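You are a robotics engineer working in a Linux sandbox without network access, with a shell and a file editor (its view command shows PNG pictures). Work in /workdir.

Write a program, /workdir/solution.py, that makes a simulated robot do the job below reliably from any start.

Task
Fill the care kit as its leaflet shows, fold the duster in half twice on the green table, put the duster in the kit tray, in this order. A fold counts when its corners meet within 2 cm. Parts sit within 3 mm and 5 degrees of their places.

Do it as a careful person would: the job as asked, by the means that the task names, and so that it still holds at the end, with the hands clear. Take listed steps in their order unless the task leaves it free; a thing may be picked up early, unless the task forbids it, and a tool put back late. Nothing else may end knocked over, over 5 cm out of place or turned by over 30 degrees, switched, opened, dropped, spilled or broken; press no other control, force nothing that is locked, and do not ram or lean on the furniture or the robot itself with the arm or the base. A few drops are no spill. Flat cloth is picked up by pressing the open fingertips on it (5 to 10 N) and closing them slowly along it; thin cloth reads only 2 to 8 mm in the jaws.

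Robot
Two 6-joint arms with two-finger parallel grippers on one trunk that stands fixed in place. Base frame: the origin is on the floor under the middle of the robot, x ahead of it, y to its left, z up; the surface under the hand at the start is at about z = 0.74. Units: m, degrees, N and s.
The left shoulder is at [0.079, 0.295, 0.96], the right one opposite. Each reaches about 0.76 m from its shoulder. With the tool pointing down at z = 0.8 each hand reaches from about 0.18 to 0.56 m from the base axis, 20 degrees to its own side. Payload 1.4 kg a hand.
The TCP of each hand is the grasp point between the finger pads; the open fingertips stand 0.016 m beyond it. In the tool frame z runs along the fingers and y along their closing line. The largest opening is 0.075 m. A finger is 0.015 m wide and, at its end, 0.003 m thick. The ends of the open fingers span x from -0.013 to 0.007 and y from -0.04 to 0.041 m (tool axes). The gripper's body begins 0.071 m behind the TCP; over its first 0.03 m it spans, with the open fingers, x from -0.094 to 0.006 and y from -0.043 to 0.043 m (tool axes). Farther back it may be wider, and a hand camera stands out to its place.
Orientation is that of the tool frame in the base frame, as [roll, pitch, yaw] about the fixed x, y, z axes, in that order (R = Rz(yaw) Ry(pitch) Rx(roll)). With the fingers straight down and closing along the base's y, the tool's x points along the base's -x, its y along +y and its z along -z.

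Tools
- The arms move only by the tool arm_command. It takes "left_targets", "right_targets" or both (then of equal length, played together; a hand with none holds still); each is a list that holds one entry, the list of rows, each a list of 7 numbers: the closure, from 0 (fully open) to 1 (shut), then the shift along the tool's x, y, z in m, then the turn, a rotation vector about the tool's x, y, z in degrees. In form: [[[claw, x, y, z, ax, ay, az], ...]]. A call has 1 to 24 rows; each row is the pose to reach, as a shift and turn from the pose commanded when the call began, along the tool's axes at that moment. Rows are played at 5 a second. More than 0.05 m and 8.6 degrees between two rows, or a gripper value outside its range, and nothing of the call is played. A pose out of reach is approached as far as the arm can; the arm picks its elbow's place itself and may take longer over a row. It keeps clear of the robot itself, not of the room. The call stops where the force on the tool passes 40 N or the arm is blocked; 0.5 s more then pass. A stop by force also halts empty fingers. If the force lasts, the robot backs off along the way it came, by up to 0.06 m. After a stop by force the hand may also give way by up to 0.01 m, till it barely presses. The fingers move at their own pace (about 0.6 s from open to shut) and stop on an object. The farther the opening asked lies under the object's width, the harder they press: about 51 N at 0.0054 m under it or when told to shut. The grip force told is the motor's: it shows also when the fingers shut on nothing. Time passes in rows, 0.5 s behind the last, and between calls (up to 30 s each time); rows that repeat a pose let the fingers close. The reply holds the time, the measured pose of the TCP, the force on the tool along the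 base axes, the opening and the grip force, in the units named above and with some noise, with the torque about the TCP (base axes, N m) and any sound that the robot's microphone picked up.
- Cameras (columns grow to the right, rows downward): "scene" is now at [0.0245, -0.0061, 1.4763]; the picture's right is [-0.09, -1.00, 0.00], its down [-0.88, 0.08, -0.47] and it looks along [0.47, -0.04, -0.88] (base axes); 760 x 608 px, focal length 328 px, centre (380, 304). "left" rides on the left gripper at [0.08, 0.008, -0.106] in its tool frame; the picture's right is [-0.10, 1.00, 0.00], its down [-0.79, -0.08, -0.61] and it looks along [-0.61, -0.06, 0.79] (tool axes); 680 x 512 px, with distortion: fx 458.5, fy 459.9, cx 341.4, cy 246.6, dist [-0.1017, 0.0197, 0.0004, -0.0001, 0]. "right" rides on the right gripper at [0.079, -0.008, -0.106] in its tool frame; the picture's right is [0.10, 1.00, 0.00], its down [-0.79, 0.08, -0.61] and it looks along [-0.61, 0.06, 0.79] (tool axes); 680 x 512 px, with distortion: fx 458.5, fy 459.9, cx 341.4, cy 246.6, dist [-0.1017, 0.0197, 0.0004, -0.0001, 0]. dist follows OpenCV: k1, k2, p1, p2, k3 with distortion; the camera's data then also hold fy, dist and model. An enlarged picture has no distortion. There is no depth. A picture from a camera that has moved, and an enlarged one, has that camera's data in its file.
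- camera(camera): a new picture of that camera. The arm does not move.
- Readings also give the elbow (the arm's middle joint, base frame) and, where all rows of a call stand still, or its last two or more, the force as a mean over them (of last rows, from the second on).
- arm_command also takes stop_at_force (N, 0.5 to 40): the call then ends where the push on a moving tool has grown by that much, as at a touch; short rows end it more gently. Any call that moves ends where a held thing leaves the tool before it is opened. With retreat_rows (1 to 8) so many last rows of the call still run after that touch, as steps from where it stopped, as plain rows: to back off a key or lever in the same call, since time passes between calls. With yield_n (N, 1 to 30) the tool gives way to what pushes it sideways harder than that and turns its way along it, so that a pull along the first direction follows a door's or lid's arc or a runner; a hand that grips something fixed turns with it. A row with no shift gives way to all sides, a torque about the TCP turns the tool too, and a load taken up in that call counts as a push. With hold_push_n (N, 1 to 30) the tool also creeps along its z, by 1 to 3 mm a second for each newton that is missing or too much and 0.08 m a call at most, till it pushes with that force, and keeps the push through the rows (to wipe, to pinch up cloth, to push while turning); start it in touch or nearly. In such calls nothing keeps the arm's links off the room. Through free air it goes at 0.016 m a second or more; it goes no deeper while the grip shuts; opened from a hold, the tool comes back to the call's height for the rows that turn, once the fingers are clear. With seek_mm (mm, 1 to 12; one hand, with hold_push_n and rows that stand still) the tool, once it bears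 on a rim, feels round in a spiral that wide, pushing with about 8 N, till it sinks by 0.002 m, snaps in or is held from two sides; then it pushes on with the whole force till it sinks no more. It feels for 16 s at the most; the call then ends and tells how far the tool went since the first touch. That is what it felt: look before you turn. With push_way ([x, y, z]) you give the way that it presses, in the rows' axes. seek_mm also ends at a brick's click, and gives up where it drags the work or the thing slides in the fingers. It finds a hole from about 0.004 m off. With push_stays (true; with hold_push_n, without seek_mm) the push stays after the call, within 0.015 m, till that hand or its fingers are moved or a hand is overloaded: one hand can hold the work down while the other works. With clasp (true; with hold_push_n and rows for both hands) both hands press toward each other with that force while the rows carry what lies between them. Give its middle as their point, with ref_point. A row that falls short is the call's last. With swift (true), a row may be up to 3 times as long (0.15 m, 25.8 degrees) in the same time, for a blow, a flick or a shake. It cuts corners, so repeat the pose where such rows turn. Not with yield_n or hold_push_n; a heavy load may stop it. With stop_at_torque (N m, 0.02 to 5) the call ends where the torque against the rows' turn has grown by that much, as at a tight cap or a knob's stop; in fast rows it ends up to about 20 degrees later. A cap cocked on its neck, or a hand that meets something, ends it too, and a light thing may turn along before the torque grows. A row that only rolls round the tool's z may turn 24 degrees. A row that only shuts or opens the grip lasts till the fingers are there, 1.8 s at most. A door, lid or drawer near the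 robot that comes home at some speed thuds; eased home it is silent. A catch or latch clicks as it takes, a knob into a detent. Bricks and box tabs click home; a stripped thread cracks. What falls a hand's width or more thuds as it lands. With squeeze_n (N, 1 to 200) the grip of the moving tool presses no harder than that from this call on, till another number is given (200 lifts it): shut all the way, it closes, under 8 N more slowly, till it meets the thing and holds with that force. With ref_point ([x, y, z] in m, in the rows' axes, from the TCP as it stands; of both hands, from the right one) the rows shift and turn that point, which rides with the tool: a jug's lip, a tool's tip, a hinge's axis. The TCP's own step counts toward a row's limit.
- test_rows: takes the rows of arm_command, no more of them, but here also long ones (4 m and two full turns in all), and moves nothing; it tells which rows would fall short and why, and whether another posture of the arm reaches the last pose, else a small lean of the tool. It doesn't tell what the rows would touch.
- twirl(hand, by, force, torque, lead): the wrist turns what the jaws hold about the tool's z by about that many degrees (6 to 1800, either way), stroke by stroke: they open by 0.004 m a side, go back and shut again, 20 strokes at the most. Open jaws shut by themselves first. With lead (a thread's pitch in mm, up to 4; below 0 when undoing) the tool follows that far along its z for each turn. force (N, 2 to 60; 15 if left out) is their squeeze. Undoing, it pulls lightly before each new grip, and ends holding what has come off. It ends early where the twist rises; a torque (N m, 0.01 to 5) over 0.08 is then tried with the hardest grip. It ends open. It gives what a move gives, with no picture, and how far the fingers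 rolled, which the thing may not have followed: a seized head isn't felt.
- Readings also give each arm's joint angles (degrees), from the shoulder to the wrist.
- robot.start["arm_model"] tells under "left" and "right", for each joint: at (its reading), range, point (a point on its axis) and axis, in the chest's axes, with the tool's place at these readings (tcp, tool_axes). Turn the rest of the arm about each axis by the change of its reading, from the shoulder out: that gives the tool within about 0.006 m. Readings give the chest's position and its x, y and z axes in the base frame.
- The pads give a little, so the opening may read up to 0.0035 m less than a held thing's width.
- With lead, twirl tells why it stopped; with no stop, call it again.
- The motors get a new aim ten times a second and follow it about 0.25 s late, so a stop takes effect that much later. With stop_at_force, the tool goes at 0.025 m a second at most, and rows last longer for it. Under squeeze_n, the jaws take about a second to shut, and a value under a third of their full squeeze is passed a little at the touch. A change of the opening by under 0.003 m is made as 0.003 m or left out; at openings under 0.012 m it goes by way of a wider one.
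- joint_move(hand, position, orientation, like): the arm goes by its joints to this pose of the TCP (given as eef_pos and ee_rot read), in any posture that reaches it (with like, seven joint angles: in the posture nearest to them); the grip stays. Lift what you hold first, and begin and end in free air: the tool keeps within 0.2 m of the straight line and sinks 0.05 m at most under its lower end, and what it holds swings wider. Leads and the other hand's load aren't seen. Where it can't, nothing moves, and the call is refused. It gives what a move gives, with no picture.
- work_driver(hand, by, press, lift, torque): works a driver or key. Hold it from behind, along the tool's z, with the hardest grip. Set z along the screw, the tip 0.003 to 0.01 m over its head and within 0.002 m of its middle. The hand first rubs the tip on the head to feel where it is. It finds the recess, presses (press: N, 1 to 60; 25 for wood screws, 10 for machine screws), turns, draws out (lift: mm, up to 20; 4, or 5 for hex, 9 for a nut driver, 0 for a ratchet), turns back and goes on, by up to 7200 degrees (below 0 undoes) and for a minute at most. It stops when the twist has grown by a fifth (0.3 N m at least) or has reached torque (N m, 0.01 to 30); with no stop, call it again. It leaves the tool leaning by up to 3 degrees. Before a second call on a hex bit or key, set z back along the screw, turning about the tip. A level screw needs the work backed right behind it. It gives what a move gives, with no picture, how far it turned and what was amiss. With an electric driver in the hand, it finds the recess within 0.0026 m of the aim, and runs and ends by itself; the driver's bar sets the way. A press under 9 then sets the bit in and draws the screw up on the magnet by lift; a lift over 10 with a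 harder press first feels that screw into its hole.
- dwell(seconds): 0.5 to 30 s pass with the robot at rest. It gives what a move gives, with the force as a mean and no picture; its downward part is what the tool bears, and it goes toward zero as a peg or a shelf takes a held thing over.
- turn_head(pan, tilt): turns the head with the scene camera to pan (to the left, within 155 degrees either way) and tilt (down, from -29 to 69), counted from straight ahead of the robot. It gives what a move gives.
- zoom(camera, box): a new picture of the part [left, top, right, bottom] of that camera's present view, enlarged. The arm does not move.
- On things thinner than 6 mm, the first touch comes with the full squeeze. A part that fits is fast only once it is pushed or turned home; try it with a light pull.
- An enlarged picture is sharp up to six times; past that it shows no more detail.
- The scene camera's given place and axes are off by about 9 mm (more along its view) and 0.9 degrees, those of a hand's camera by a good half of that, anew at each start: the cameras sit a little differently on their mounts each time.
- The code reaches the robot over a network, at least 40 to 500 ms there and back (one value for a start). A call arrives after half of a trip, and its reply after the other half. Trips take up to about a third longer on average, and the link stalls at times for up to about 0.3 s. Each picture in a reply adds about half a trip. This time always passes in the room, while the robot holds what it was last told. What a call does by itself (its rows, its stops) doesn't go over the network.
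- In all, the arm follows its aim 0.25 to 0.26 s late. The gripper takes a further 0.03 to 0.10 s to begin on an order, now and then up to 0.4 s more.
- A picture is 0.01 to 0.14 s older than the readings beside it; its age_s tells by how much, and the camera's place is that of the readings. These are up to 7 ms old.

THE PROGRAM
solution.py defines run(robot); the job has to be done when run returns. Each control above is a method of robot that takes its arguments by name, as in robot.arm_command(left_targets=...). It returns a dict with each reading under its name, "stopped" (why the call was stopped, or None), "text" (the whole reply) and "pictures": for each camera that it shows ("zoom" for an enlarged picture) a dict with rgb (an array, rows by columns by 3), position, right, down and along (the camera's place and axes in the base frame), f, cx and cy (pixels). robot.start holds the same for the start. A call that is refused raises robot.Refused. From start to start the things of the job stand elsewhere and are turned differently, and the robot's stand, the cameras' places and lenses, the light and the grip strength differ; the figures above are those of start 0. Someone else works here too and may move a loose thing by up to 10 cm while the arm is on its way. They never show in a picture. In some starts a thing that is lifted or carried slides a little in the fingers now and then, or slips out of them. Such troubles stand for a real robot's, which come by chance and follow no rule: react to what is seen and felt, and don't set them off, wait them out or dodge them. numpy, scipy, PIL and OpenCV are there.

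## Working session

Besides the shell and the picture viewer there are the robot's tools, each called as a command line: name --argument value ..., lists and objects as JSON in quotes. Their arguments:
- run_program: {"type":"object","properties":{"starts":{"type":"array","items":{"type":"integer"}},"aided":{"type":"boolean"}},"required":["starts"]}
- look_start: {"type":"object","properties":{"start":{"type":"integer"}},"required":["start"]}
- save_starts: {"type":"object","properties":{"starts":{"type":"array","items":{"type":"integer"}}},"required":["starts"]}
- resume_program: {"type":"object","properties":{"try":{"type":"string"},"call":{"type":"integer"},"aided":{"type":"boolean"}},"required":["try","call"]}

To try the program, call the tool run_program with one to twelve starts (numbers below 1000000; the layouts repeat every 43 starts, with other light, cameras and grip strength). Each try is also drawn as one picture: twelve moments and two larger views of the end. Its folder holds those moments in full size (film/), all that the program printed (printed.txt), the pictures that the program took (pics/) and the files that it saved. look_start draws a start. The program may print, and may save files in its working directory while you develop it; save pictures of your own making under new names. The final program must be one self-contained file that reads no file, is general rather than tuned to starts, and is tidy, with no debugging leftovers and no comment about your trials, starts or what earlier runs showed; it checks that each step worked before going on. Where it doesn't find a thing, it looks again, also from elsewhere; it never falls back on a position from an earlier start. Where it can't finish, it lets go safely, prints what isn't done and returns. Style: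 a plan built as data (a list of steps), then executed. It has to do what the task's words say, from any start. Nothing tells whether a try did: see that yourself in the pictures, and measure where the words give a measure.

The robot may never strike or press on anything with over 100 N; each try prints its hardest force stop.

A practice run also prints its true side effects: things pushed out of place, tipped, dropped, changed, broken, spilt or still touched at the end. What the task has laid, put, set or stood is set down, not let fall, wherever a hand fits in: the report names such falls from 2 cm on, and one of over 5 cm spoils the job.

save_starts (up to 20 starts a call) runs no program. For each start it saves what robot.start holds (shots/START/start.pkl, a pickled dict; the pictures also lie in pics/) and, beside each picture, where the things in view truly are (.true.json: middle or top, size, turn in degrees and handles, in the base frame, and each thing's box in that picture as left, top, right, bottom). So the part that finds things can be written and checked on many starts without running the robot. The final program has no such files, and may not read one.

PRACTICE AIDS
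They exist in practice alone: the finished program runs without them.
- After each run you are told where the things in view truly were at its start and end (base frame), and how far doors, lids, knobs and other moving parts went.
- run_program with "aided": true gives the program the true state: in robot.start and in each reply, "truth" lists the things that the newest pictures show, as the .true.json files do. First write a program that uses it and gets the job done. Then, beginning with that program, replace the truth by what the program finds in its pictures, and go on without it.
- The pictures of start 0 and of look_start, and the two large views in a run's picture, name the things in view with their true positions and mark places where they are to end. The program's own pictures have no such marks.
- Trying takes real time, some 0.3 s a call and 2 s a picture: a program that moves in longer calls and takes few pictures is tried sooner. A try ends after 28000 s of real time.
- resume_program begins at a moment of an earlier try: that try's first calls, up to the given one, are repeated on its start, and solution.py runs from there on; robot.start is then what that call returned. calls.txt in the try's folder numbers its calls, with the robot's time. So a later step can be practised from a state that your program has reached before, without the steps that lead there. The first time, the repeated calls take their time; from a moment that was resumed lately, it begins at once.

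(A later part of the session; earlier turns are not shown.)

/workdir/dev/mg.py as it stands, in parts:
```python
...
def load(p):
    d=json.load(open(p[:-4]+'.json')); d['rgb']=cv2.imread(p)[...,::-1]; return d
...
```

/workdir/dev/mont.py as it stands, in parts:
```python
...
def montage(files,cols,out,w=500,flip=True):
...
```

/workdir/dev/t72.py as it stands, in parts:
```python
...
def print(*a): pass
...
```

```bash
cd /workdir; for s in 228 208 231 214; do ls runs/128_start$s/pics | grep png | tail -42 | tr '\n' ' '; echo; done; cat /tmp/m1.txt | tail -50; cat dev/mont.py
```

```text
444_zoom.png 445_scene.png 446_zoom.png 451_zoom.png 462_scene.png 463_zoom.png 464_scene.png 465_zoom.png 470_zoom.png 472_left.png 474_right.png 488_left.png 491_right.png 501_left.png 505_left.png 515_scene.png 516_zoom.png 517_zoom.png 518_zoom.png 519_scene.png 520_zoom.png 524_zoom.png 541_right.png 550_zoom.png 551_zoom.png 552_scene.png 553_zoom.png 557_zoom.png 565_zoom.png 566_zoom.png 567_scene.png 568_zoom.png 569_scene.png 570_zoom.png 571_zoom.png 572_zoom.png 576_zoom.png 594_scene.png 595_zoom.png 596_zoom.png 597_zoom.png 598_zoom.png 
486_zoom.png 487_scene.png 488_zoom.png 493_zoom.png 503_scene.png 504_zoom.png 505_scene.png 506_zoom.png 511_zoom.png 513_left.png 515_right.png 531_left.png 533_right.png 544_left.png 548_left.png 556_scene.png 557_zoom.png 558_zoom.png 559_zoom.png 560_scene.png 561_zoom.png 565_zoom.png 581_right.png 590_zoom.png 591_zoom.png 592_scene.png 593_zoom.png 597_zoom.png 604_zoom.png 605_zoom.png 606_scene.png 607_zoom.png 608_scene.png 609_zoom.png 610_zoom.png 611_zoom.png 615_zoom.png 627_scene.png 628_zoom.png 629_zoom.png 630_zoom.png 631_zoom.png 
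382_right.png 392_right.png 397_right.png 400_right.png 412_zoom.png 413_zoom.png 414_scene.png 415_zoom.png 420_zoom.png 440_scene.png 441_zoom.png 442_scene.png 443_zoom.png 448_zoom.png 460_scene.png 461_zoom.png 462_scene.png 463_zoom.png 468_zoom.png 470_left.png 472_right.png 487_left.png 489_right.png 507_scene.png 508_zoom.png 509_zoom.png 510_zoom.png 511_scene.png 512_zoom.png 516_zoom.png 532_right.png 541_zoom.png 542_zoom.png 543_scene.png 544_zoom.png 545_scene.png 546_zoom.png 547_zoom.png 548_zoom.png 549_zoom.png 550_zoom.png 551_zoom.png 
324_left.png 334_left.png 344_right.png 347_right.png 355_right.png 361_right.png 364_right.png 375_zoom.png 376_zoom.png 377_zoom.png 378_zoom.png 379_scene.png 380_zoom.png 381_zoom.png 385_left.png 388_left.png 397_left.png 406_right.png 409_right.png 419_right.png 424_right.png 427_right.png 436_right.png 439_right.png 447_zoom.png 448_zoom.png 449_scene.png 450_zoom.png 455_zoom.png 480_scene.png 481_zoom.png 482_scene.png 483_zoom.png 488_zoom.png 500_scene.png 501_zoom.png 506_zoom.png 517_scene.png 518_zoom.png 523_zoom.png 534_scene.png 535_zoom.png 
1 polish tin [0.69 0.24] looks [26, 17, 21, 13] rests [1, 1] lee 0.011 clr 0.015 
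1 buffing brush [0.43 0.22] looks [20, 12, 26, 17] rests [1, 1] lee 0.024 clr 0.01 
1 dark filler stick [0.42 0.29] looks [22, 14, 26, 21] rests [1, 1] lee 0.019 clr 0.012 
1 light filler stick [0.32 0.27] looks [22, 14, 26, 21] rests [1, 1] lee 0.011 clr 0.009 
10 dark filler stick [0.56 0.39] looks [22, 14, 26, 21] rests [1, 1] lee 0.011 clr 0.012 
12 polish tin [0.68 0.29] looks [26, 19, 21, 12] rests [1, 1] lee 0.01 clr 0.011 
13 polish tin [0.69 0.24] looks [26, 17, 22, 14] rests [1, 1] lee 0.011 clr 0.018 
14 oil bottle [0.68 0.38] looks [25, 25, 26, 20] rests [1, 1] lee 0.011 clr 0.01 
14 buffing brush [0.54 0.39] looks [20, 12, 26, 17] rests [1, 1] lee 0.01 clr 0.002 
14 dark filler stick [0.74 0.3 ] looks [25, 26, 25, 24] rests [1, 1] lee 0.012 clr 0.01 
15 dark filler stick [0.5  0.45] looks [22, 14, 26, 21] rests [1, 1] lee 0.014 clr 0.012 
15 light filler stick [0.55 0.26] looks [22, 14, 26, 21] rests [1, 1] lee 0.011 clr 0.009 
27 dark filler stick [0.65 0.2 ] looks [24, 18, 26, 21] rests [1, 1] lee 0.01 clr 0.014 
27 light filler stick [0.58 0.28] looks [21, 14, 26, 21] rests [1, 1] lee 0.011 clr 0.008 
31 buffing brush [0.72 0.15] looks [24, 19, 26, 17] rests [1, 1] lee 0.013 clr 0.01 
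31 dark filler stick [0.43 0.2 ] looks [22, 14, 26, 21] rests [1, 1] lee 0.019 clr 0.012 
31 light filler stick [0.49 0.17] looks [22, 14, 26, 21] rests [1, 1] lee 0.011 clr 0.009 
32 oil bottle [0.46 0.39] looks [22, 15, 26, 20] rests [1, 1] lee 0.011 clr 0.012 
32 buffing brush [0.68 0.29] looks [26, 17, 26, 17] rests [1, 1] lee 0.01 clr 0.01 
33 oil bottle [0.55 0.32] looks [22, 15, 26, 20] rests [1, 1] lee 0.011 clr 0.012 
34 dark filler stick [0.6  0.29] looks [23, 16, 26, 21] rests [1, 1] lee 0.014 clr 0.012 
36 oil bottle [0.73 0.32] looks [26, 26, 23, 16] rests [1, 1] lee 0.011 clr 0.012 
37 dark filler stick [0.48 0.3 ] looks [22, 14, 26, 21] rests [1, 1] lee 0.014 clr 0.012 
37 light filler stick [0.48 0.37] looks [22, 14, 26, 21] rests [1, 1] lee 0.011 clr 0.009 
38 dark filler stick [0.33 0.39] looks [22, 14, 26, 21] rests [1, 1] lee 0.011 clr 0.012 
import sys,cv2,numpy as np,glob,os
def montage(files,cols,out,w=500,flip=True):
    ims=[]
    for f in files:
        im=cv2.imread(f) if isinstance(f,str) else f
        if isinstance(f,str) and flip and ('left' in f or 'right' in f): im=im[::-1,::-1].copy()
        h=int(w*0.78); s=min(w/im.shape[1],h/im.shape[0])
        im=cv2.resize(im,None,fx=s,fy=s,interpolation=cv2.INTER_AREA)
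        c=np.zeros((h,w,3),np.uint8); c[:im.shape[0],:im.shape[1]]=im[:h,:w]
        if isinstance(f,str): cv2.putText(c,os.path.basename(f)[:-4],(3,14),0,0.5,(0,0,255),1)
        ims.append(c)
    while len(ims)%cols: ims.append(ims[0]*0)
    cv2.imwrite(out,np.vstack([np.hstack(ims[i:i+cols]) for i in range(0,len(ims),cols)]))
if __name__=='__main__':
    montage(sys.argv[3:],int(sys.argv[1]),'/workdir/pics/m.png',int(sys.argv[2]))
```

```bash
cd /workdir; a=runs/128_start228/pics; b=runs/128_start208/pics; python3 dev/mont.py 4 440 $a/463_zoom.png $a/501_left.png $a/505_left.png $a/516_zoom.png $a/541_right.png $a/553_zoom.png $a/571_zoom.png $a/596_zoom.png $b/504_zoom.png $b/544_left.png $b/548_left.png $b/557_zoom.png $b/581_right.png $b/593_zoom.png $b/610_zoom.png $b/629_zoom.png
```

```text
(no output)
```

View /workdir/pics/m.png

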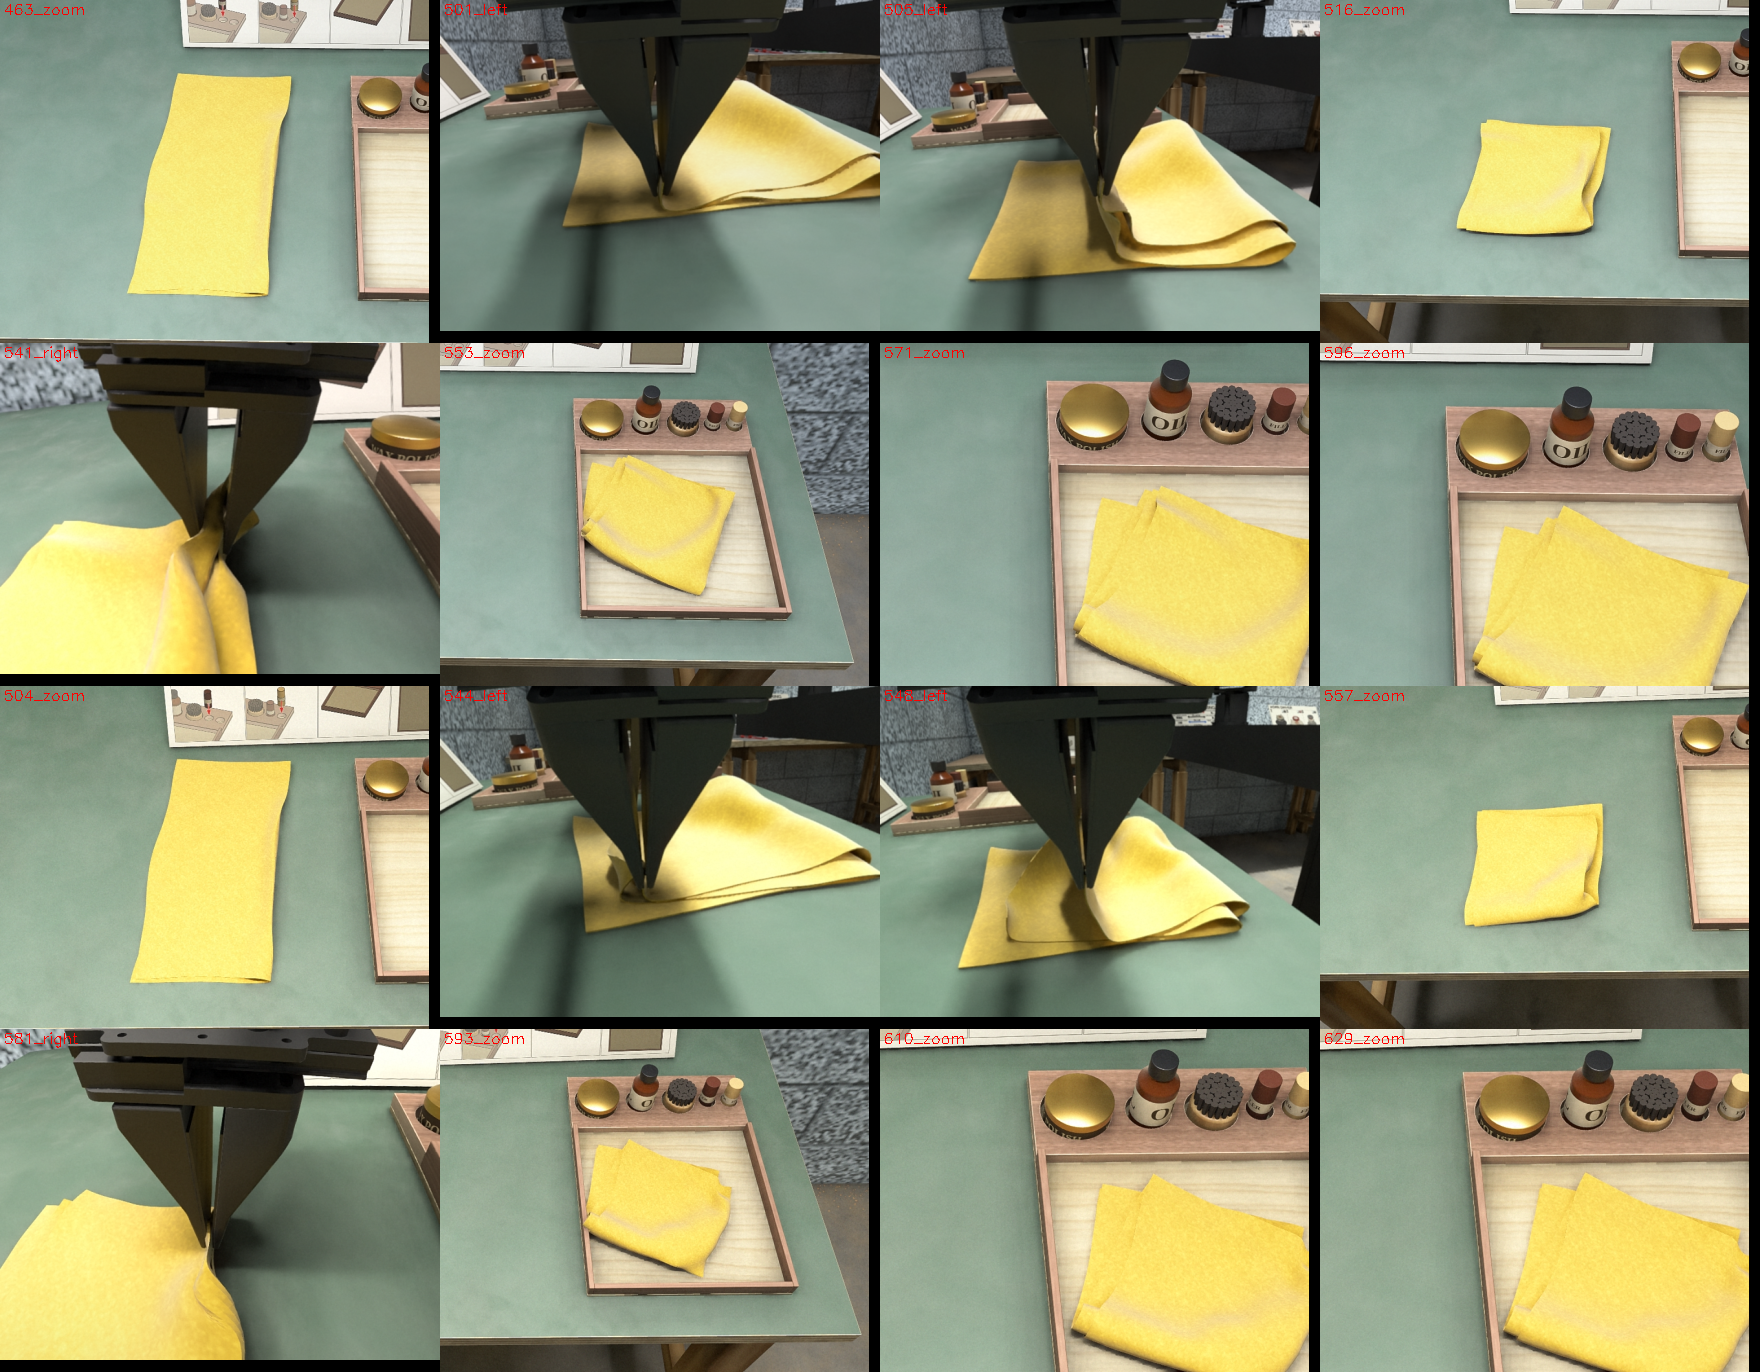

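```bash
cd /workdir; a=runs/128_start231/pics; b=runs/128_start214/pics; python3 dev/mont.py 4 440 $a/461_zoom.png $a/470_left.png $a/472_right.png $a/487_left.png $a/489_right.png $a/508_zoom.png $a/532_right.png $a/544_zoom.png $a/549_zoom.png $a/551_zoom.png $b/450_zoom.png $b/481_zoom.png $b/501_zoom.png $b/518_zoom.png $b/535_zoom.png $b/534_scene.png; sed -n 485,512p runs/128_start231/calls.txt | cut -c1-200; sed -n 484,503p runs/128_start214/calls.txt | cut -c1-220
```

```text
485 682.7 s dwell
486 682.8 s camera
487 688.4 s arm_command
488 690.9 s arm_command
489 693.7 s arm_command
490 696.2 s arm_command
491 698.2 s arm_command
492 699.3 s arm_command
493 702.4 s arm_command
494 702.5 s zoom
495 703.2 s zoom
496 703.7 s camera
497 704.0 s zoom
498 704.2 s camera
499 704.5 s zoom
500 704.8 s zoom
501 705.1 s zoom
502 705.8 s zoom
503 706.5 s zoom
504 707.2 s zoom
484 809.8 s arm_command
485 814.0 s arm_command
486 818.3 s arm_command
487 818.7 s camera
488 819.3 s zoom
```

View /workdir/pics/m.png

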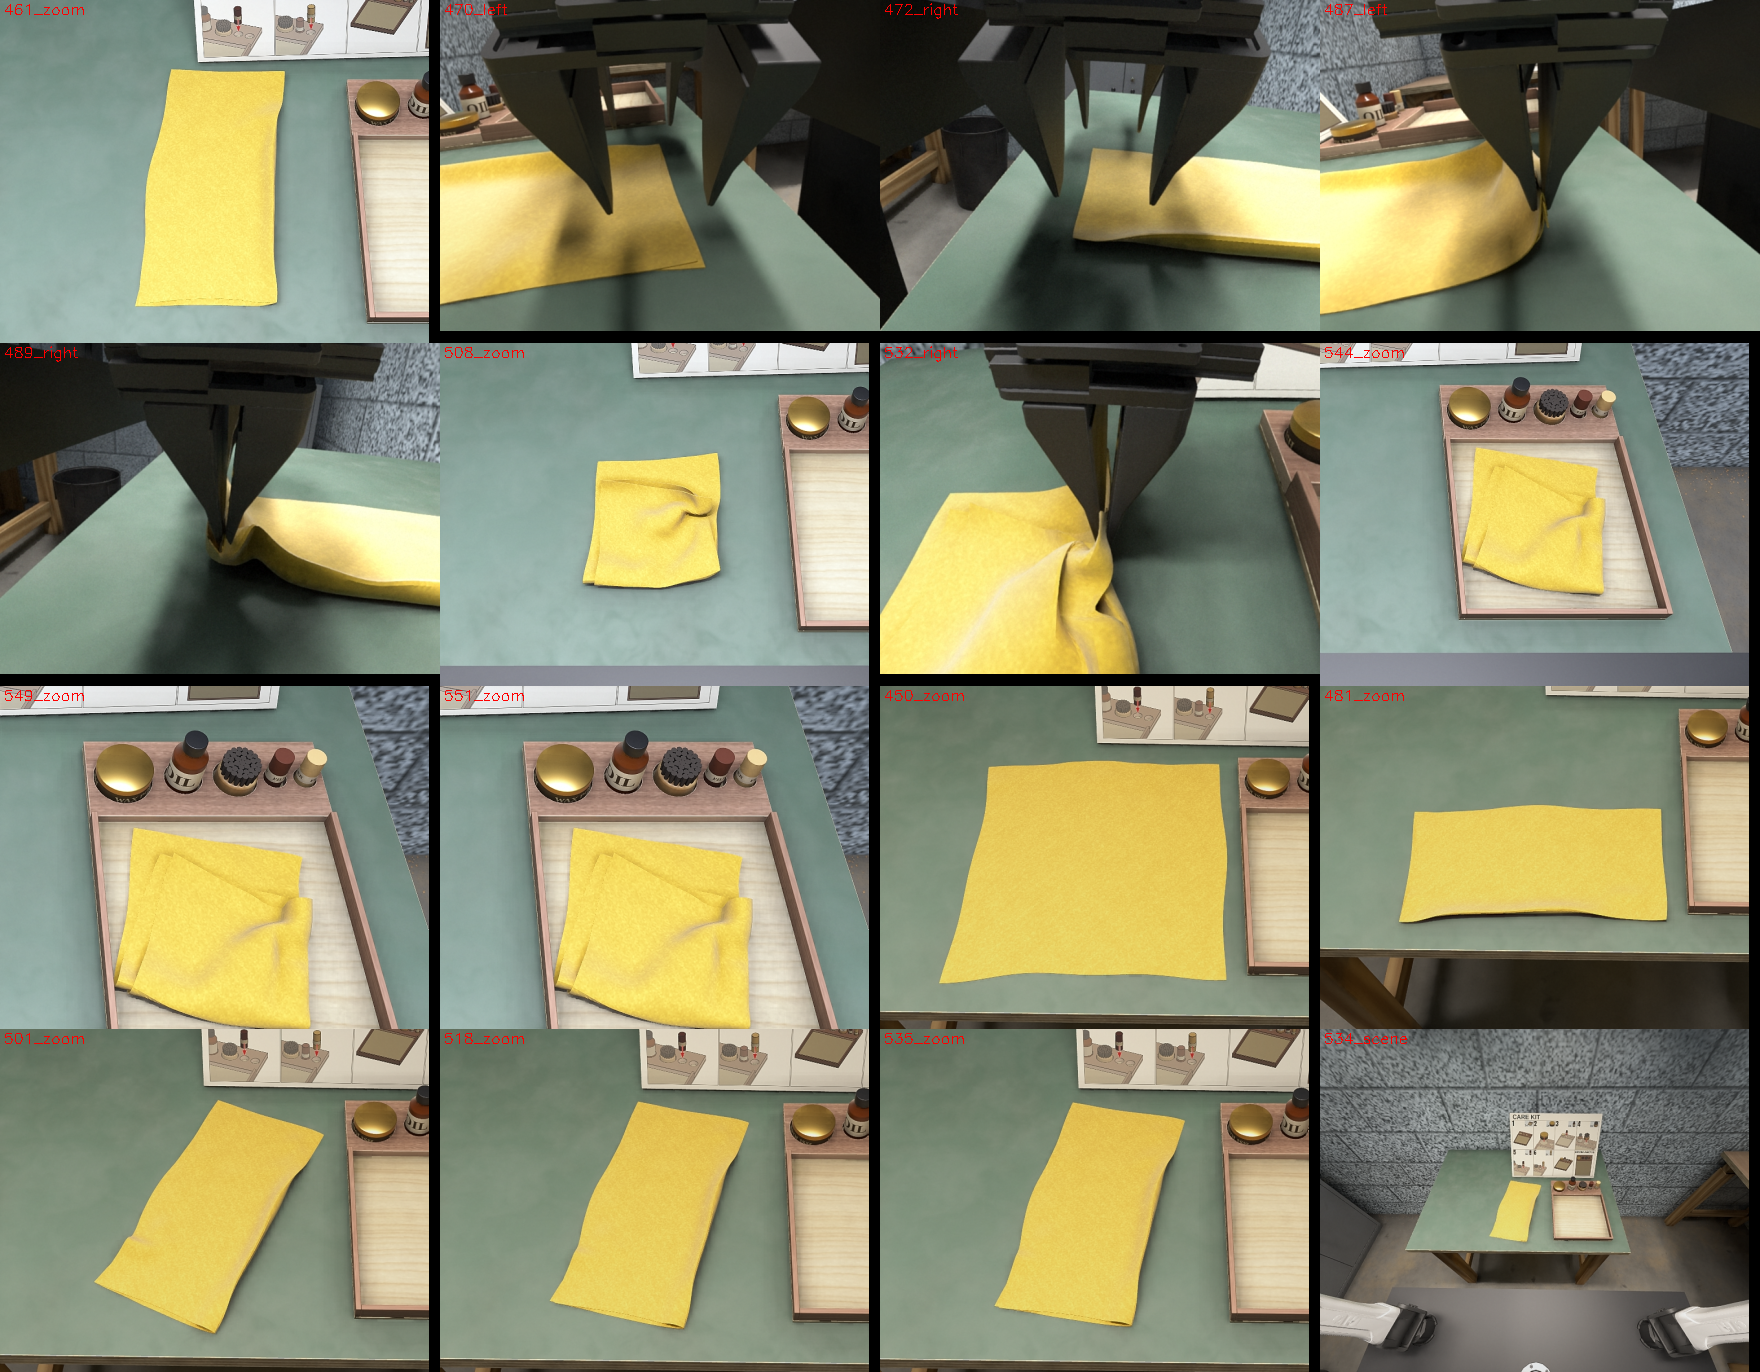

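```bash
cd /workdir; cat > dev/last.py <<'E'
import sys,glob,os
from mont import montage
rows=[]
for d in sys.argv[2:]:
    fs=sorted(glob.glob(f'runs/{d}/pics/*.png'))
    r=[i for i,f in enumerate(fs) if f.endswith('_right.png')][-1]
    sc=[i for i,f in enumerate(fs) if f.endswith('_scene.png')]
    before=[i for i in sc if i<r][-1]; after=[i for i in sc if i>r]
    rows+= [fs[before+1],fs[r],fs[after[0]+1],fs[after[-1]+1]]
montage(rows,4,'/workdir/pics/m.png',int(sys.argv[1]))
E
python3 dev/last.py 360 128_start220 128_start229 125_start145 125_start160 125_start132 125_start171
```

```text
(no output)
```

View /workdir/pics/m.png

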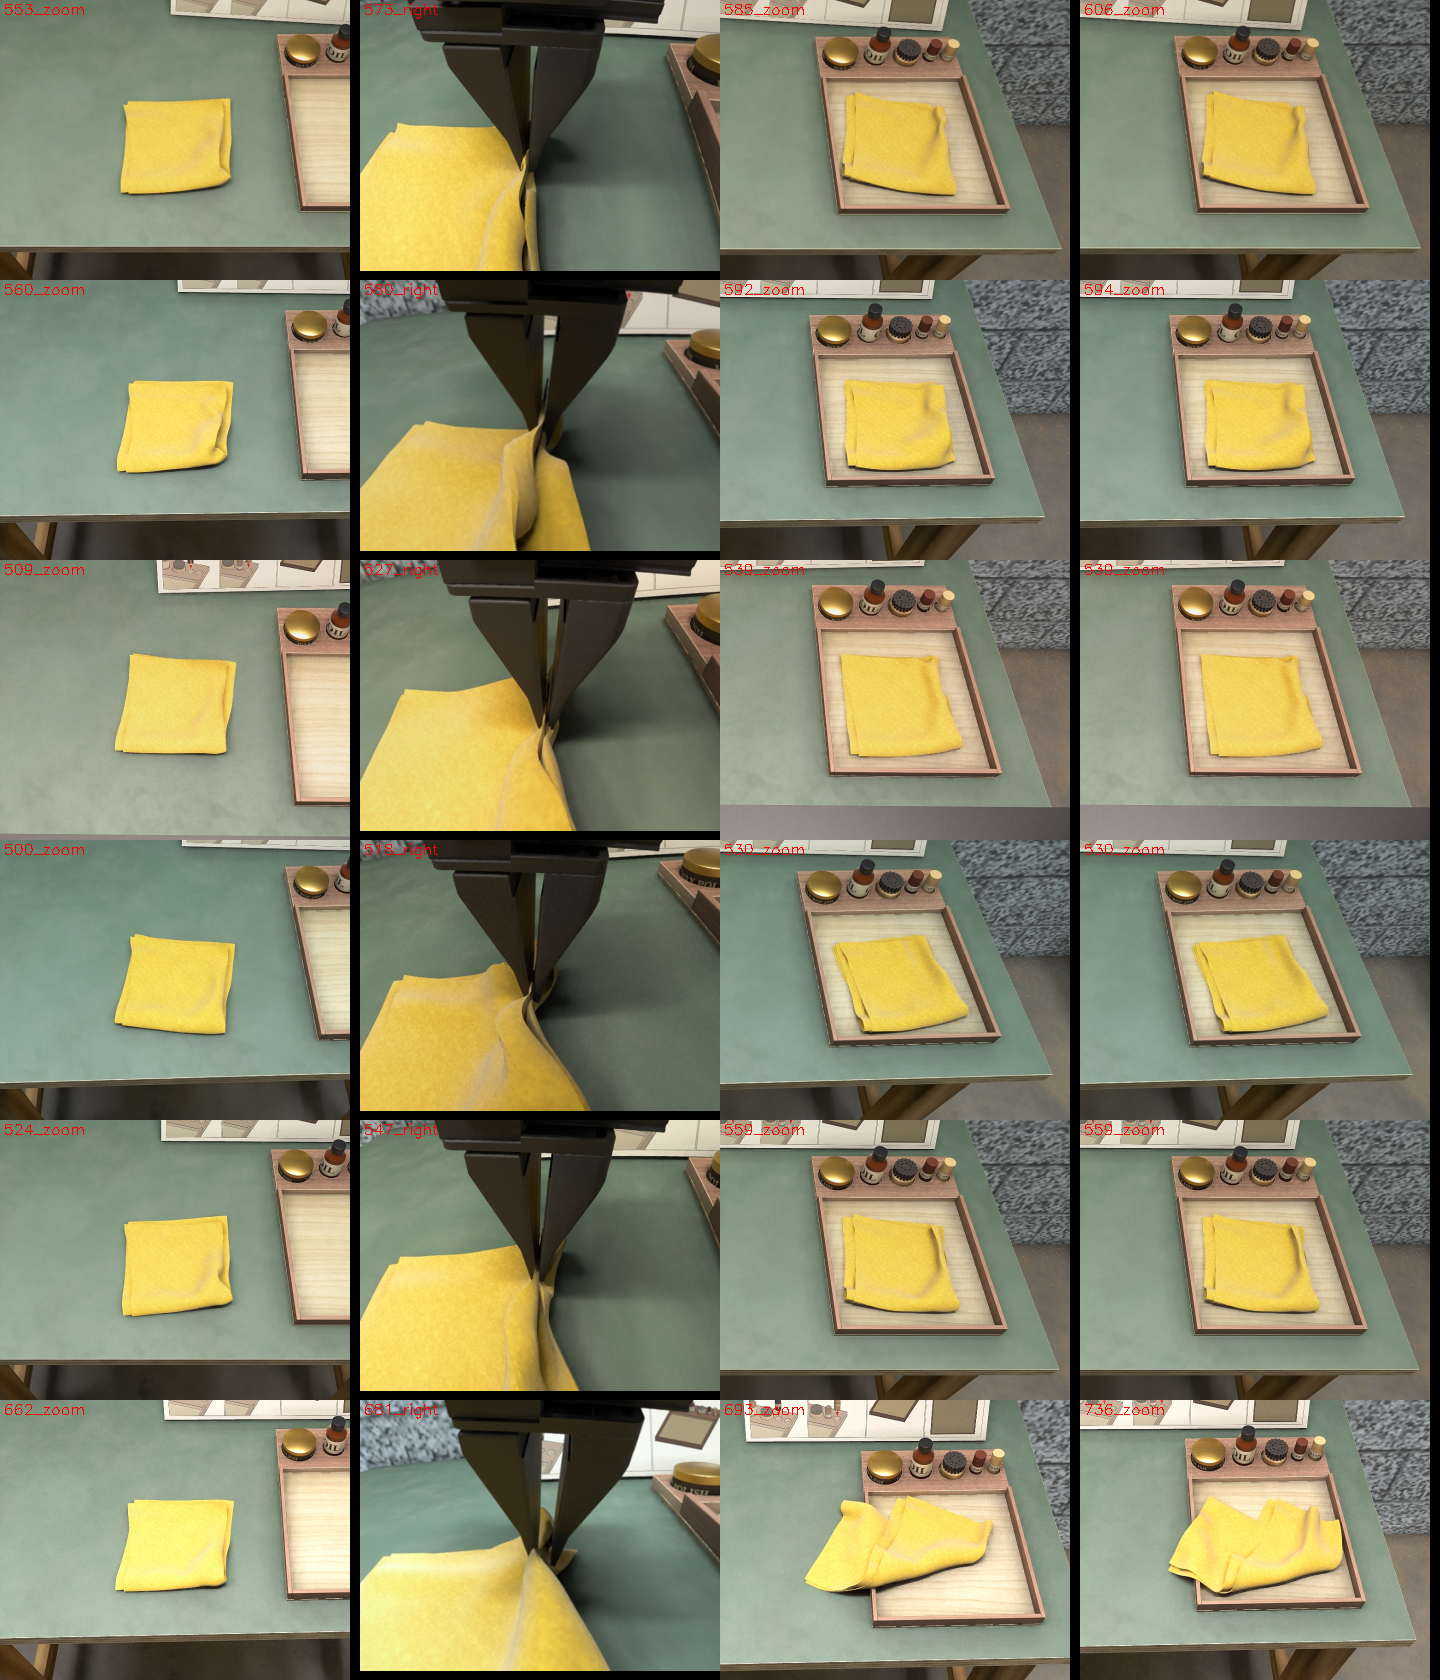

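```bash
cd /workdir; cat > dev/ln.py <<'E'
import sys,glob,json,re,numpy as np
for d in sorted(sum((glob.glob(f'runs/{r}_*') for r in sys.argv[1:]),[])):
    js=sorted(glob.glob(d+'/pics/*_right.json'))
    if not js: continue
    try: t=open(d+'/log.txt').read()
    except: t=''
    m=re.findall(r'TRAY top (\d+) S ([\d.]+) (\S+)',t)
    best=None
    for j in js[::-1][:8]:
        c=json.load(open(j)); 
        if abs(c['right'][1])>.9 and c['position'][1]>-.16: best=c; break
    if best is None: continue
    a=np.array(best['along']); p=np.array(best['position'])
    print(d[5:], 'lean %.0f'%(np.degrees(np.arctan2(a[0],-a[2]))-37.7), 'head %.0f'%np.degrees(np.arctan2(a[1],a[0])), p.round(2), m and m[-1][1:])
E
python3 dev/ln.py 118 122 123 124 125 126 127 128; python3 - <<'E'
import json,glob
print(json.load(open(sorted(glob.glob('/workdir/runs/128_start228/pics/*_right.json'))[-1])))
E
grep -n "def finger_points" -A14 src/*.py; grep -n "def attitude" -A8 src/*.py; grep -n "def duster_corners" -A10 src/*.py;  grep -n "def darkest_line" -A16 src/*.py
```

```text
118_start0 lean 7 head 14 [ 0.36 -0.07  0.88] ('21.7', '[[4,8,-3],[8,-5,-3],[0,-13,1]]')
118_start10 lean 10 head 19 [ 0.38 -0.03  0.87] ('18.1', '[[0,9,-3],[8,-3,-3],[2,-9,-2]]')
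118_start14 lean 17 head 8 [ 0.41 -0.02  0.86] ('29.4', '[[-1,15,-4],[3,12,-4],[3,-14,-1]]')
118_start22 lean 4 head 5 [ 0.32 -0.02  0.88] ('5.9', '[[-5,1,-3],[-2,0,-2],[-3,-2,-1]]')
118_start28 lean 3 head 15 [ 0.36 -0.09  0.88] ('13.7', '[[4,-9,-6],[9,-9,-5],[4,-11,-2]]')
118_start9 lean 20 head 13 [0.38 0.03 0.86] ('8.5', '[[-2,7,-3],[3,4,-3],[0,-1,-1]]')
122_start0 lean 8 head 9 [ 0.3  -0.04  0.88] ('19.6', '[[-4,19,-3],[0,10,-3],[1,4,-1]]')
122_start10 lean 4 head 20 [ 0.36 -0.01  0.88] ('6.9', '[[-2,5,-4],[4,4,-4],[1,3,-2]]')
122_start14 lean 12 head 17 [0.39 0.01 0.87] ('20.3', '[[-11,16,-6],[-4,14,-6],[-5,4,-4]]')
122_start22 lean 5 head 8 [0.27 0.01 0.88] ('7.9', '[[-2,7,-3],[2,3,-3],[1,1,-1]]')
122_start28 lean 2 head 20 [ 0.34 -0.05  0.88] ('35.2', '[[12,-33,-2],[5,-15,-2],[17,-13,2]]')
122_start9 lean 9 head 15 [0.34 0.06 0.87] ('10.6', '[[-4,9,-4],[1,7,-4],[-1,0,-2]]')
123_start0 lean 7 head 14 [ 0.34 -0.07  0.88] ('9.5', '[[0,9,-3],[3,7,-3],[0,4,-2]]')
123_start10 lean 7 head 17 [ 0.38 -0.04  0.87] ('27.5', '[[-4,27,-3],[1,22,-3],[-2,9,-1]]')
123_start14 lean 15 head 7 [ 0.4  -0.01  0.86] ('16.0', '[[-4,15,-4],[1,13,-4],[-6,7,-3]]')
123_start22 lean 4 head 8 [ 0.3  -0.02  0.88] ('12.4', '[[-5,11,-3],[-2,10,-3],[-5,8,-1]]')
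123_start28 lean 3 head 5 [ 0.34 -0.07  0.88] ('7.5', '[[-2,6,-4],[0,6,-3],[-3,2,-1]]')
123_start9 lean 14 head 11 [0.35 0.03 0.86] ('14.9', '[[-4,13,-6],[1,11,-6],[-4,9,-4]]')
124_start0 lean 7 head 13 [ 0.33 -0.06  0.88] ('9.8', '[[0,9,-4],[4,5,-4],[0,1,-2]]')
124_start10 lean 4 head 19 [ 0.37 -0.02  0.88] ('6.4', '[[1,5,-3],[3,5,-2],[-3,3,-1]]')
124_start14 lean 18 head 11 [0.4  0.   0.86] ('17.3', '[[-2,14,-10],[4,9,-10],[-1,3,-8]]')
124_start22 lean 4 head 15 [0.31 0.   0.88] ('12.7', '[[8,-4,-5],[10,-6,-5],[0,-1,0]]')
124_start28 lean 3 head 15 [ 0.35 -0.06  0.88] ('9.0', '[[-4,7,-4],[0,8,-3],[-3,4,-1]]')
124_start9 lean 15 head 11 [0.35 0.06 0.86] ('24.8', '[[-2,23,-9],[2,22,-9],[-1,18,-7]]')
125_start132 lean 1 head 16 [ 0.38 -0.07  0.88] []
125_start145 lean 6 head 12 [ 0.31 -0.02  0.88] []
125_start160 lean 3 head 1 [ 0.36 -0.07  0.88] []
125_start171 lean 19 head 8 [0.4  0.02 0.85] []
126_start0 lean 7 head 12 [ 0.34 -0.06  0.88] ('18.4', '[[-2,17,-3],[3,7,-3],[1,-1,-1]]')
126_start10 lean 5 head 15 [ 0.37 -0.03  0.88] ('10.6', '[[0,8,-7],[5,4,-7],[-1,3,-3]]')
126_start14 lean 14 head 15 [ 0.41 -0.03  0.87] ('39.1', '[[-6,38,-7],[0,33,-7],[-7,6,-5]]')
126_start22 lean 4 head 8 [ 0.3  -0.02  0.88] ('14.2', '[[-7,12,-3],[-4,9,-3],[-5,5,-1]]')
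126_start28 lean 4 head 1 [ 0.33 -0.07  0.88] ('19.5', '[[-9,17,-3],[-5,13,-3],[-4,6,-1]]')
126_start9 lean 12 head 8 [0.35 0.04 0.88] ('26.1', '[[-7,25,-3],[-5,12,-2],[-4,2,-1]]')
127_start0 lean 8 head 4 [ 0.33 -0.06  0.88] ('22.0', '[[-3,21,-6],[0,14,-6],[-1,6,-3]]')
127_start10 lean 7 head 12 [ 0.37 -0.02  0.88] ('18.6', '[[-7,17,-3],[-6,15,-3],[-12,3,1]]')
127_start14 lean 18 head 12 [ 0.39 -0.01  0.87] ('249.6', '[[-139,207,11],[-135,206,10],[-9,41,0]]')
127_start22 lean 4 head 11 [ 0.31 -0.03  0.88] ('41.0', '[[-10,39,-7],[-7,40,-6],[-9,11,3]]')
127_start28 lean 3 head 10 [ 0.34 -0.09  0.88] ('37.4', '[[-10,36,-2],[-6,13,-2],[-5,5,0]]')
127_start9 lean 11 head 15 [0.35 0.02 0.87] ('76.0', '[[-45,61,0],[-42,61,0],[-32,33,2]]')
128_start208 lean 7 head 20 [ 0.37 -0.02  0.88] []
128_start220 lean 6 head 15 [ 0.39 -0.08  0.88] []
128_start228 lean 14 head 9 [0.36 0.02 0.86] []
128_start229 lean 17 head 13 [ 0.41 -0.01  0.87] []
128_start231 lean 5 head 18 [ 0.3  -0.03  0.88] []
{'position': [0.3571, 0.0231, 0.8645], 'right': [-0.0745, 0.9905, 0.1155], 'down': [0.6202, -0.0446, 0.7832], 'along': [0.781, 0.13, -0.6109], 'f': 458.5, 'cx': 341.4, 'cy': 246.6, 'fy': 459.9, 'dist': [-0.1017, 0.0197, 0.0004, -0.0001, 0], 'model': 'radial', 'age_s': 0.053}
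src/e_arm.py:23:def finger_points(opening, side):
src/e_arm.py-24-    """Points all over one finger, in the tool frame."""
src/e_arm.py-25-    z = np.r_[np.arange(0.016, -0.02, -0.004), np.arange(-0.02, -0.072, -0.0085)]
src/e_arm.py-26-    thick, back, front = (np.interp(-z, -FINGER[:, 0], column) for column in FINGER.T[1:])
src/e_arm.py-27-    return np.vstack([np.c_[back + (front - back) * a, side * (opening / 2 + thick * b), z]
src/e_arm.py-28-                      for a in np.linspace(0, 1, 6) for b in (0, 1)])
src/e_arm.py-29-
src/e_arm.py-30-
src/e_arm.py-31-def box_points(low, high, pitch=0.012):
src/e_arm.py-32-    return np.stack(np.meshgrid(*(np.linspace(a, b, 2 + int((b - a) / pitch)) for a, b in zip(low, high))), -1).reshape(-1, 3)
src/e_arm.py-33-
src/e_arm.py-34-
src/e_arm.py-35-HAND = np.vstack([box_points((-0.094, -0.05, -0.101), (0.006, 0.05, -0.071), 0.015),
src/e_arm.py-36-                  box_points((0.068, -0.028, -0.137), (0.108, 0.028, -0.097), 0.01),
src/e_arm.py-37-                  box_points((0.0, -0.02, -0.16), (0.07, 0.02, -0.11), 0.02),
src/b_geom.py:116:def attitude(heading, lean):
src/b_geom.py-117-    """The tool pointing down, its tip leaning toward the heading, its closing line level."""
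src/b_geom.py-118-    return about_z(heading) @ turned([0.0, np.radians(180 - lean), 0.0])
src/b_geom.py-119-
src/b_geom.py-120-
src/b_geom.py-121-def placing(tool_point, at, axes):
src/b_geom.py-122-    """The pose that brings a point of the tool to a place."""
src/b_geom.py-123-    return Pose(at - axes @ tool_point, axes)
src/b_geom.py-124-
src/d_things.py:101:def duster_corners(rim):
src/d_things.py-102-    """The four corners on an outline: near left, near right, far right, far left."""
src/d_things.py-103-    points = rim[0]
src/d_things.py-104-    turn = (cv2.minAreaRect((points[:, :2] * 1000).astype(np.float32))[2] + 45) % 90 - 45
src/d_things.py-105-    corners = []
src/d_things.py-106-    for way in (135, 225, 315, 45):
src/d_things.py-107-        tip = (points @ about_z(turn + way)[:, 0]).argmax()
src/d_things.py-108-        sides = [points[(tip + sign * np.arange(2, 7)) % len(points), :2] for sign in (-1, 1)]
src/d_things.py-109-        normals = np.array([np.linalg.svd(side - side.mean(0))[2][1] for side in sides])
src/d_things.py-110-        offsets = [normal @ (side.mean(0) - points[tip, :2]) for normal, side in zip(normals, sides)]
src/d_things.py-111-        step = np.linalg.lstsq(normals, offsets, rcond=0.3)[0]
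src/d_things.py:116:def darkest_line(view, start, along, inward):
src/d_things.py-117-    """How far inward of a point the clearest thin shadow runs on cloth, or 0 if there is none."""
src/d_things.py-118-    steps, depths = np.arange(-0.012, 0.03, 0.001)[:, None, None], np.arange(0.0, 0.045, 0.0005)
src/d_things.py-119-    level, strength = np.log(view.rgb.sum(2) + 20), np.zeros(len(depths))
src/d_things.py-120-    for slope in np.linspace(-0.2, 0.2, 17):
src/d_things.py-121-        strip = sample(level, view.project(start + steps * (along + slope * inward) + depths[:, None] * inward))[..., 0]
src/d_things.py-122-        strip = ndimage.gaussian_filter(strip, 1)
src/d_things.py-123-        dips = np.minimum(strip[:, 8:], strip[:, :-8]) - strip[:, 4:-4]
src/d_things.py-124-        strength[4:-4] = np.maximum(strength[4:-4], np.percentile(dips, 35, axis=0))
src/d_things.py-125-    peaks = (strength == ndimage.maximum_filter1d(strength, 7)) & (strength > max(0.009, 0.4 * strength[8:].max()))
src/d_things.py-126-    return depths[peaks].max(initial=0.0)
src/d_things.py-127-
src/d_things.py-128-
src/d_things.py-129-def fingertip_pixels(view, expected):
src/d_things.py-130-    """Where the two dark fingertips end in a picture that has the duster behind them, or None."""
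src/d_things.py-131-    level, tips = view.smooth.max(2), []
src/d_things.py-132-    for column, row in expected.astype(int):
```

```bash
cd /workdir; sed -n 1,60p dev/mock.py; grep -n "def leeway" -A32 src/e_arm.py; cat dev/ka.py | head -80; cat dev/cb.py dev/wa.py dev/wc.py dev/wv.py
```

```text
import sys,glob,json,pickle,builtins
import numpy as np
src=open('/workdir/final.py').read(); G={}; exec(compile(src,'final.py','exec'),G); globals().update(G)
START=pickle.load(open('/workdir/shots/0/start.pkl','rb'))
CALS=[pickle.load(open(f,'rb')) for f in sorted(glob.glob('/workdir/dev/cal/*.pkl'))]
class R: start=START; Refused=Exception
def truth(s):
    T={}
    for cam in ('scene','left','right'):
        for t in json.load(open(f'/workdir/shots/{s}/pics/000_{cam}.true.json'))['things']:
            k=t['name']+('T' if 'top' in t else '')
            if k=='filler stick': k+=str(t['centre'])
            T[k]=t
    return T
class Mock(Cell):
    def play(s,rows,limp=False,**o):
        for arm,steps in rows.items():
            for reading,opening in steps[::2]+steps[-1:]:
                arm.reading,arm.opening=reading,opening; p=arm.pose; l=arm.leeway(p)
                arm.width=2*s.loads[arm].part.drums[0][0] if arm in s.loads else opening
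                if l<s.worst.get('lee',(1,))[0]: s.worst['lee']=(round(l,3),s.stage)
                c=min(clearance(s,p.outward(np.vstack([HAND,fingers(arm.width)])),s.cur) ,p.outward(HAND)[:,2].min()-TABLE_Z)
                if c<s.worst.get('clr',(1,))[0]: s.worst['clr']=(round(c,3),s.stage)
        return True
def seen_angle(arm,at):
    v=arm.pose.inward(at)-np.array([.08,0,-.106]); return np.degrees(np.arctan2(v[0],v[2]))+37.6
def confirm(cell,arm,part):
    p=cell.parts[part]; a=[seen_angle(arm,p.outward(UP*z)) for z in (0,part.drums[-1][2])]
    cell.looks.append(round(max(a))); return True
def letgo(cell,arm,load,play):
    cell.rests.append(stands(arm.pose.carrying(load.held))); LG(cell,arm,load,play)
LG=G['let_go_of']
G.update(confirm_part=confirm,holds=lambda a,p:True,measure_hold=lambda *a:np.zeros(3),let_go_of=letgo)
def make(s,k):
    T=truth(s); c=Mock(R); c.worst={}; c.cur=None; c.stage=''
    c.table=np.r_[T['green tableT']['top'][:2],0]; c.tray=np.r_[c.table[:2]+(-.105,-.266),0]
    for a,(b,d,o) in zip(c.arms,CALS[k%len(CALS)]['arms']): a.bias=b
    if 'duster' not in T: return None,None
    K=np.array(T['duster']['own_corners']); c.rim=joined([segment(K[i],K[(i+1)%4],40) for i in range(4)])
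    f=sorted(glob.glob(f'/workdir/shots/{s}/pics/000_scene.png'))[0]
    c.leaflet=c.table[1]+LEAF
    sticks=[t for n,t in T.items() if n.startswith('filler')]
    for part,t in zip(PARTS,[T.get('polish tin'),T.get('oil bottle'),T.get('buffing brush')]+sticks):
        if t: c.parts[part]=standing(at_height(t['centre'],TABLE_Z))
    c.park_both(); c.worst={}
    return c,T
LEAF=.06
def job(s,k=0):
    c,T=make(s,k+s); out=[]
    if c is None: return [f'{s} no duster']
    for part in PARTS:
        if part not in c.parts: continue
        c.cur=part; c.stage=part.name; c.looks=[]; c.rests=[]; c.worst={}; at=c.parts[part].at; msg=''
        try: G['seat'](c,part)
        except Trouble as t: msg=str(t); c.loads.clear()
        c.park_both(); c.parts[part]=standing(hole_floor(c.tray,part))
        if msg or max(c.looks,default=0)>25 or not all(c.rests) or c.worst['lee'][0]<.003 or c.worst['clr'][0]<-.001:
            out.append(f"{s} {part.name} {at[:2].round(2)} looks {c.looks} rests {[int(r) for r in c.rests]} lee {c.worst['lee'][0]} clr {c.worst['clr'][0]} {msg}")
    return out
if __name__=='__main__':
96:    def leeway(self, pose):
97-        """How far a pose is inside the arm's limits, a degree of a joint counting as 2 mm. Below 0 it is outside."""
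98-        reading = self.aim(pose)
99-        shoulder, elbow, pitch, wrist, across = self.skeleton(reading)
100-        link, forearm, span = unit(wrist - pitch), unit(pitch - elbow), norm(pitch - shoulder)
101-        bend = np.degrees(np.arctan2(np.cross(forearm, link) @ across, forearm @ link))
102-        roll = np.degrees(np.arccos(np.clip(reading.axes[:, 0] @ np.cross(across, link), -1, 1)))
103-        camera = reading.outward(CAMERA)
104-        return min(UPPER_ARM + FOREARM - span, span - 0.13, norm(flat(wrist - self.base)) - 0.09,
105-                   0.002 * (88 - abs(bend - 13.8)), 0.002 * (118 - roll), norm(flat(camera - self.base)) - 0.075,
106-                   max(camera[0] - STAND_FRONT, camera[2] - STAND_TOP) - 0.026)
107-
108-    def reaches(self, pose, spare=0.01):
109-        return self.leeway(pose) > spare
110-
111-    def drawn_in(self, pose):
112-        """The pose, moved toward the arm's base or away from it as far as its reach requires."""
113-        inward = unit(flat(self.base - pose.at))
114-        moved = (pose.shifted(inward * way) for way in sorted(np.arange(-20, 50) * 0.004, key=abs))
115-        return next((p for p in moved if self.reaches(p)), pose)
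116-
117-    def heading_to(self, point):
118-        return bearing(point - self.base)
119-
120-    def camera(self, view, bias):
121-        """Where the camera was that took a picture at the present reading."""
122-        tool = self.true(self.reading, bias)
123-        axes = tool.axes @ turned(bias[MOUNT][3:]) @ self.reading.axes.T @ view.axes
124-        return Pose(tool.outward(self.reading.inward(view.eye) + bias[MOUNT][:3]), axes)
125-
126-    def free_of_hand(self, view):
127-        """1 where the picture shows the room, 0 where it may show the hand itself."""
128-        free, pose = np.ones(view.size[::-1], np.float32), self.pose

def truth_of(c,part,at):
    T=[t for t in c.robot.truth if t['name']==part.name.replace('dark ','').replace('light ','')]
    if not T: return None
    t=min(T,key=lambda t:norm((to_map(c,t['centre'])-at)[:2])); p=to_map(c,t['centre']); p[2]=t['foot_top_z'][0]
    return 'err',mm(at-p),t['tilt']
def ready(robot):
    s=layout(robot); path=f'/workdir/dev/cal/{s}_{sig(robot.start)}.pkl'
    if os.path.exists(path) and not FRESH:
        c=restore(robot,path); c.left.opening=c.right.opening=WIDEST; c.park(c.left); c.park(c.right); c.call('turn_head',pan=0,tilt=HEAD_TILT)
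    else:
        c=setup(robot); dump(c,path[:-4])
    c.x0=c.table[0]-.308; return c,s
import os
FRESH=False; WRONG=np.zeros(3)
def tag(c,t): open('tags.txt','a').write(f"{t} {c.robot.pics}\n")
def topple(c,part,turn):
    c.survey_kit(part); arm=c.left
    load=pick_up(c,arm,part,best_grasp(c,arm,c.parts[part],part,opening_for(part,.011),[g for g in upright_grasps(part) if g.tips==max(part.tips)]))
    spot=at_height(c.rim[0].mean(0)+[-.03,0,0],.741); carry(c,arm,load,holding(arm,load,spot))
    p=Pose(spot+UP*.045,attitude(turn,-5)); q=p.carrying(load.held)
    if q.axes[2,2]>.85: p=Pose(p.at,attitude(turn,-25))
    p=p.shifted(UP*(.743-part_points(part,p.carrying(load.held))[:,2].min())); go(c,arm,[p.shifted(UP*.015),p],.01); let_go_of(c,arm,load,.02); print('TOPPLED')
def experiment(robot):
    global WRONG
    c,s=ready(robot); WRONG=np.array({30:(.003,0,0)}.get(s,(0,0,0)))
    for part in PARTS:
        print('PART',part.name,robot.n,robot.pics); tag(c,part.name.split()[0])
        turn={(0,'dark'):0,(0,'light'):-70,(8,'oil'):-30,(8,'light'):20}.get((s,part.name.split()[0]))
        if turn is not None: topple(c,part,turn)
        seat_part(c,part)

KEEP=[]
def keep(c,a,view,seen):
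    KEEP.append(dict(pic=c.robot.pics,arm=a.name,eye=view.eye,axes=view.axes,tool=tuple(seen or a.pose),ok=seen is not None,width=a.width,tray=c.tray,parts={p.name:tuple(v) for p,v in c.parts.items()},load=c.loads.get(a) and (c.loads[a].part.name,tuple(c.loads[a].held))))
    pickle.dump(KEEP,open('keep.pkl','wb'))

def sig(S): return int(S['pictures']['scene']['rgb'][:200].mean())

V={}; NEAR,FAR=[0,3],[1,2]
def ints(v): return str((np.asarray(v)*1e3).round().astype(int).tolist()).replace(' ','')
def spread(C): return mm(max(norm(p-q) for p in C for q in C))
def cloth(c,tg,at=None,w=.25):
    T=shot(c,c.rim[0].mean(0) if at is None else at,w); t=[t for t in T if t['name']=='duster'][0]; c.top=round((t['top_z']-.74)*1e3); c.open=t['lies_open']; tag(c,tg)
    return to_map(c,t['own_corners'])
def state(c,tg,at,w=.15):
    D=cloth(c,tg,at,w); print(' ',tg,'top',c.top,'S',spread(D),ints(D[1:]-D[0])); return D
def ready_cloth(robot):
    c,s=ready(robot); c.survey_tray(); c.seated=set(PARTS); c.parts={p:standing(hole_floor(c.tray,p)) for p in PARTS}; return c,s
def rel(D,o,n,u): return ints(np.c_[(D-o)@n,(D-o)@u,D[:,2]-o[2]])
def shape(c):
    c.survey_duster(); P=c.rim[0][:,:2].astype(np.float32); K=duster_corners(c.rim); (x,y),(a,b),t=cv2.minAreaRect(P*1000)
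    return f'sides {ints(norm(K-np.roll(K,-1,0)))} box {a:.0f}x{b:.0f} fill {cv2.contourArea(P*1000)/a/b:.2f} at {x:.0f},{y:.0f}'
def gaps(c,tg):
    s=shape(c); C=cloth(c,tg); print(tg,'GAPS',ints((C[3]-C[0])[:2]),ints((C[2]-C[1])[:2]),'angle',round(bearing(C[1]+C[2]-C[0]-C[3])),s)
def whole(c):
    fold_across(c); gaps(c,'fold1'); turn_strip(c); gaps(c,'turned')
    fold_lengthwise(c); print(shape(c)); state(c,'FOLD2',c.rim[0].mean(0),.13)
    stow(c); print(shape(c)); T=level_pose(c.tray); state(c,'TRAY',T.outward(COMPARTMENT),.17); P=T.inward(c.rim[0])-COMPARTMENT; print('  in tray',ints(P.min(0)[:2]),ints(P.max(0)[:2]))

def report(c,step):
    a=step.aim; print('STEP',a,c.robot.n); tag(c,a.split()[-1] if 'seat' in a else 'step')
    if a.endswith('in half'): gaps(c,'fold1')
    if a.startswith('turn'): gaps(c,'turned')
    if a.endswith('again'): state(c,'FOLD2',c.rim[0].mean(0),.13)
    if a.startswith('put'): T=level_pose(c.tray); D=state(c,'TRAY',T.outward(COMPARTMENT),.17); print('  corner',ints(T.inward(D.mean(0))-COMPARTMENT))
def experiment(robot):
    if CLOTH_ONLY: c,s=ready_cloth(robot); c.survey_duster(); steps=plan(c)[8:13]
    else: c=Cell(robot); c.true_table=[t for t in robot.start['truth'] if t['name']=='green table'][0]['top']; steps=plan(c); print('layout',layout(robot))
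    V.update(VARIANT(layout(robot))); print('V',V)
    for step in steps:
        ok=carry_out(c,step)
        if not ok: print('FAILED',step.aim)
        report(c,step)
        if step.aim.startswith('seat the light'): dump(c,'kit')
        if not ok: break
CLOTH_ONLY=False; VARIANT=lambda s:{}
CLOTH_ONLY=True
VARIANT=lambda s:dict(pre=.002,ok=.011,rise={0:.002,10:.003,14:.003,22:.0045,28:.0045,9:.003}[s])
```

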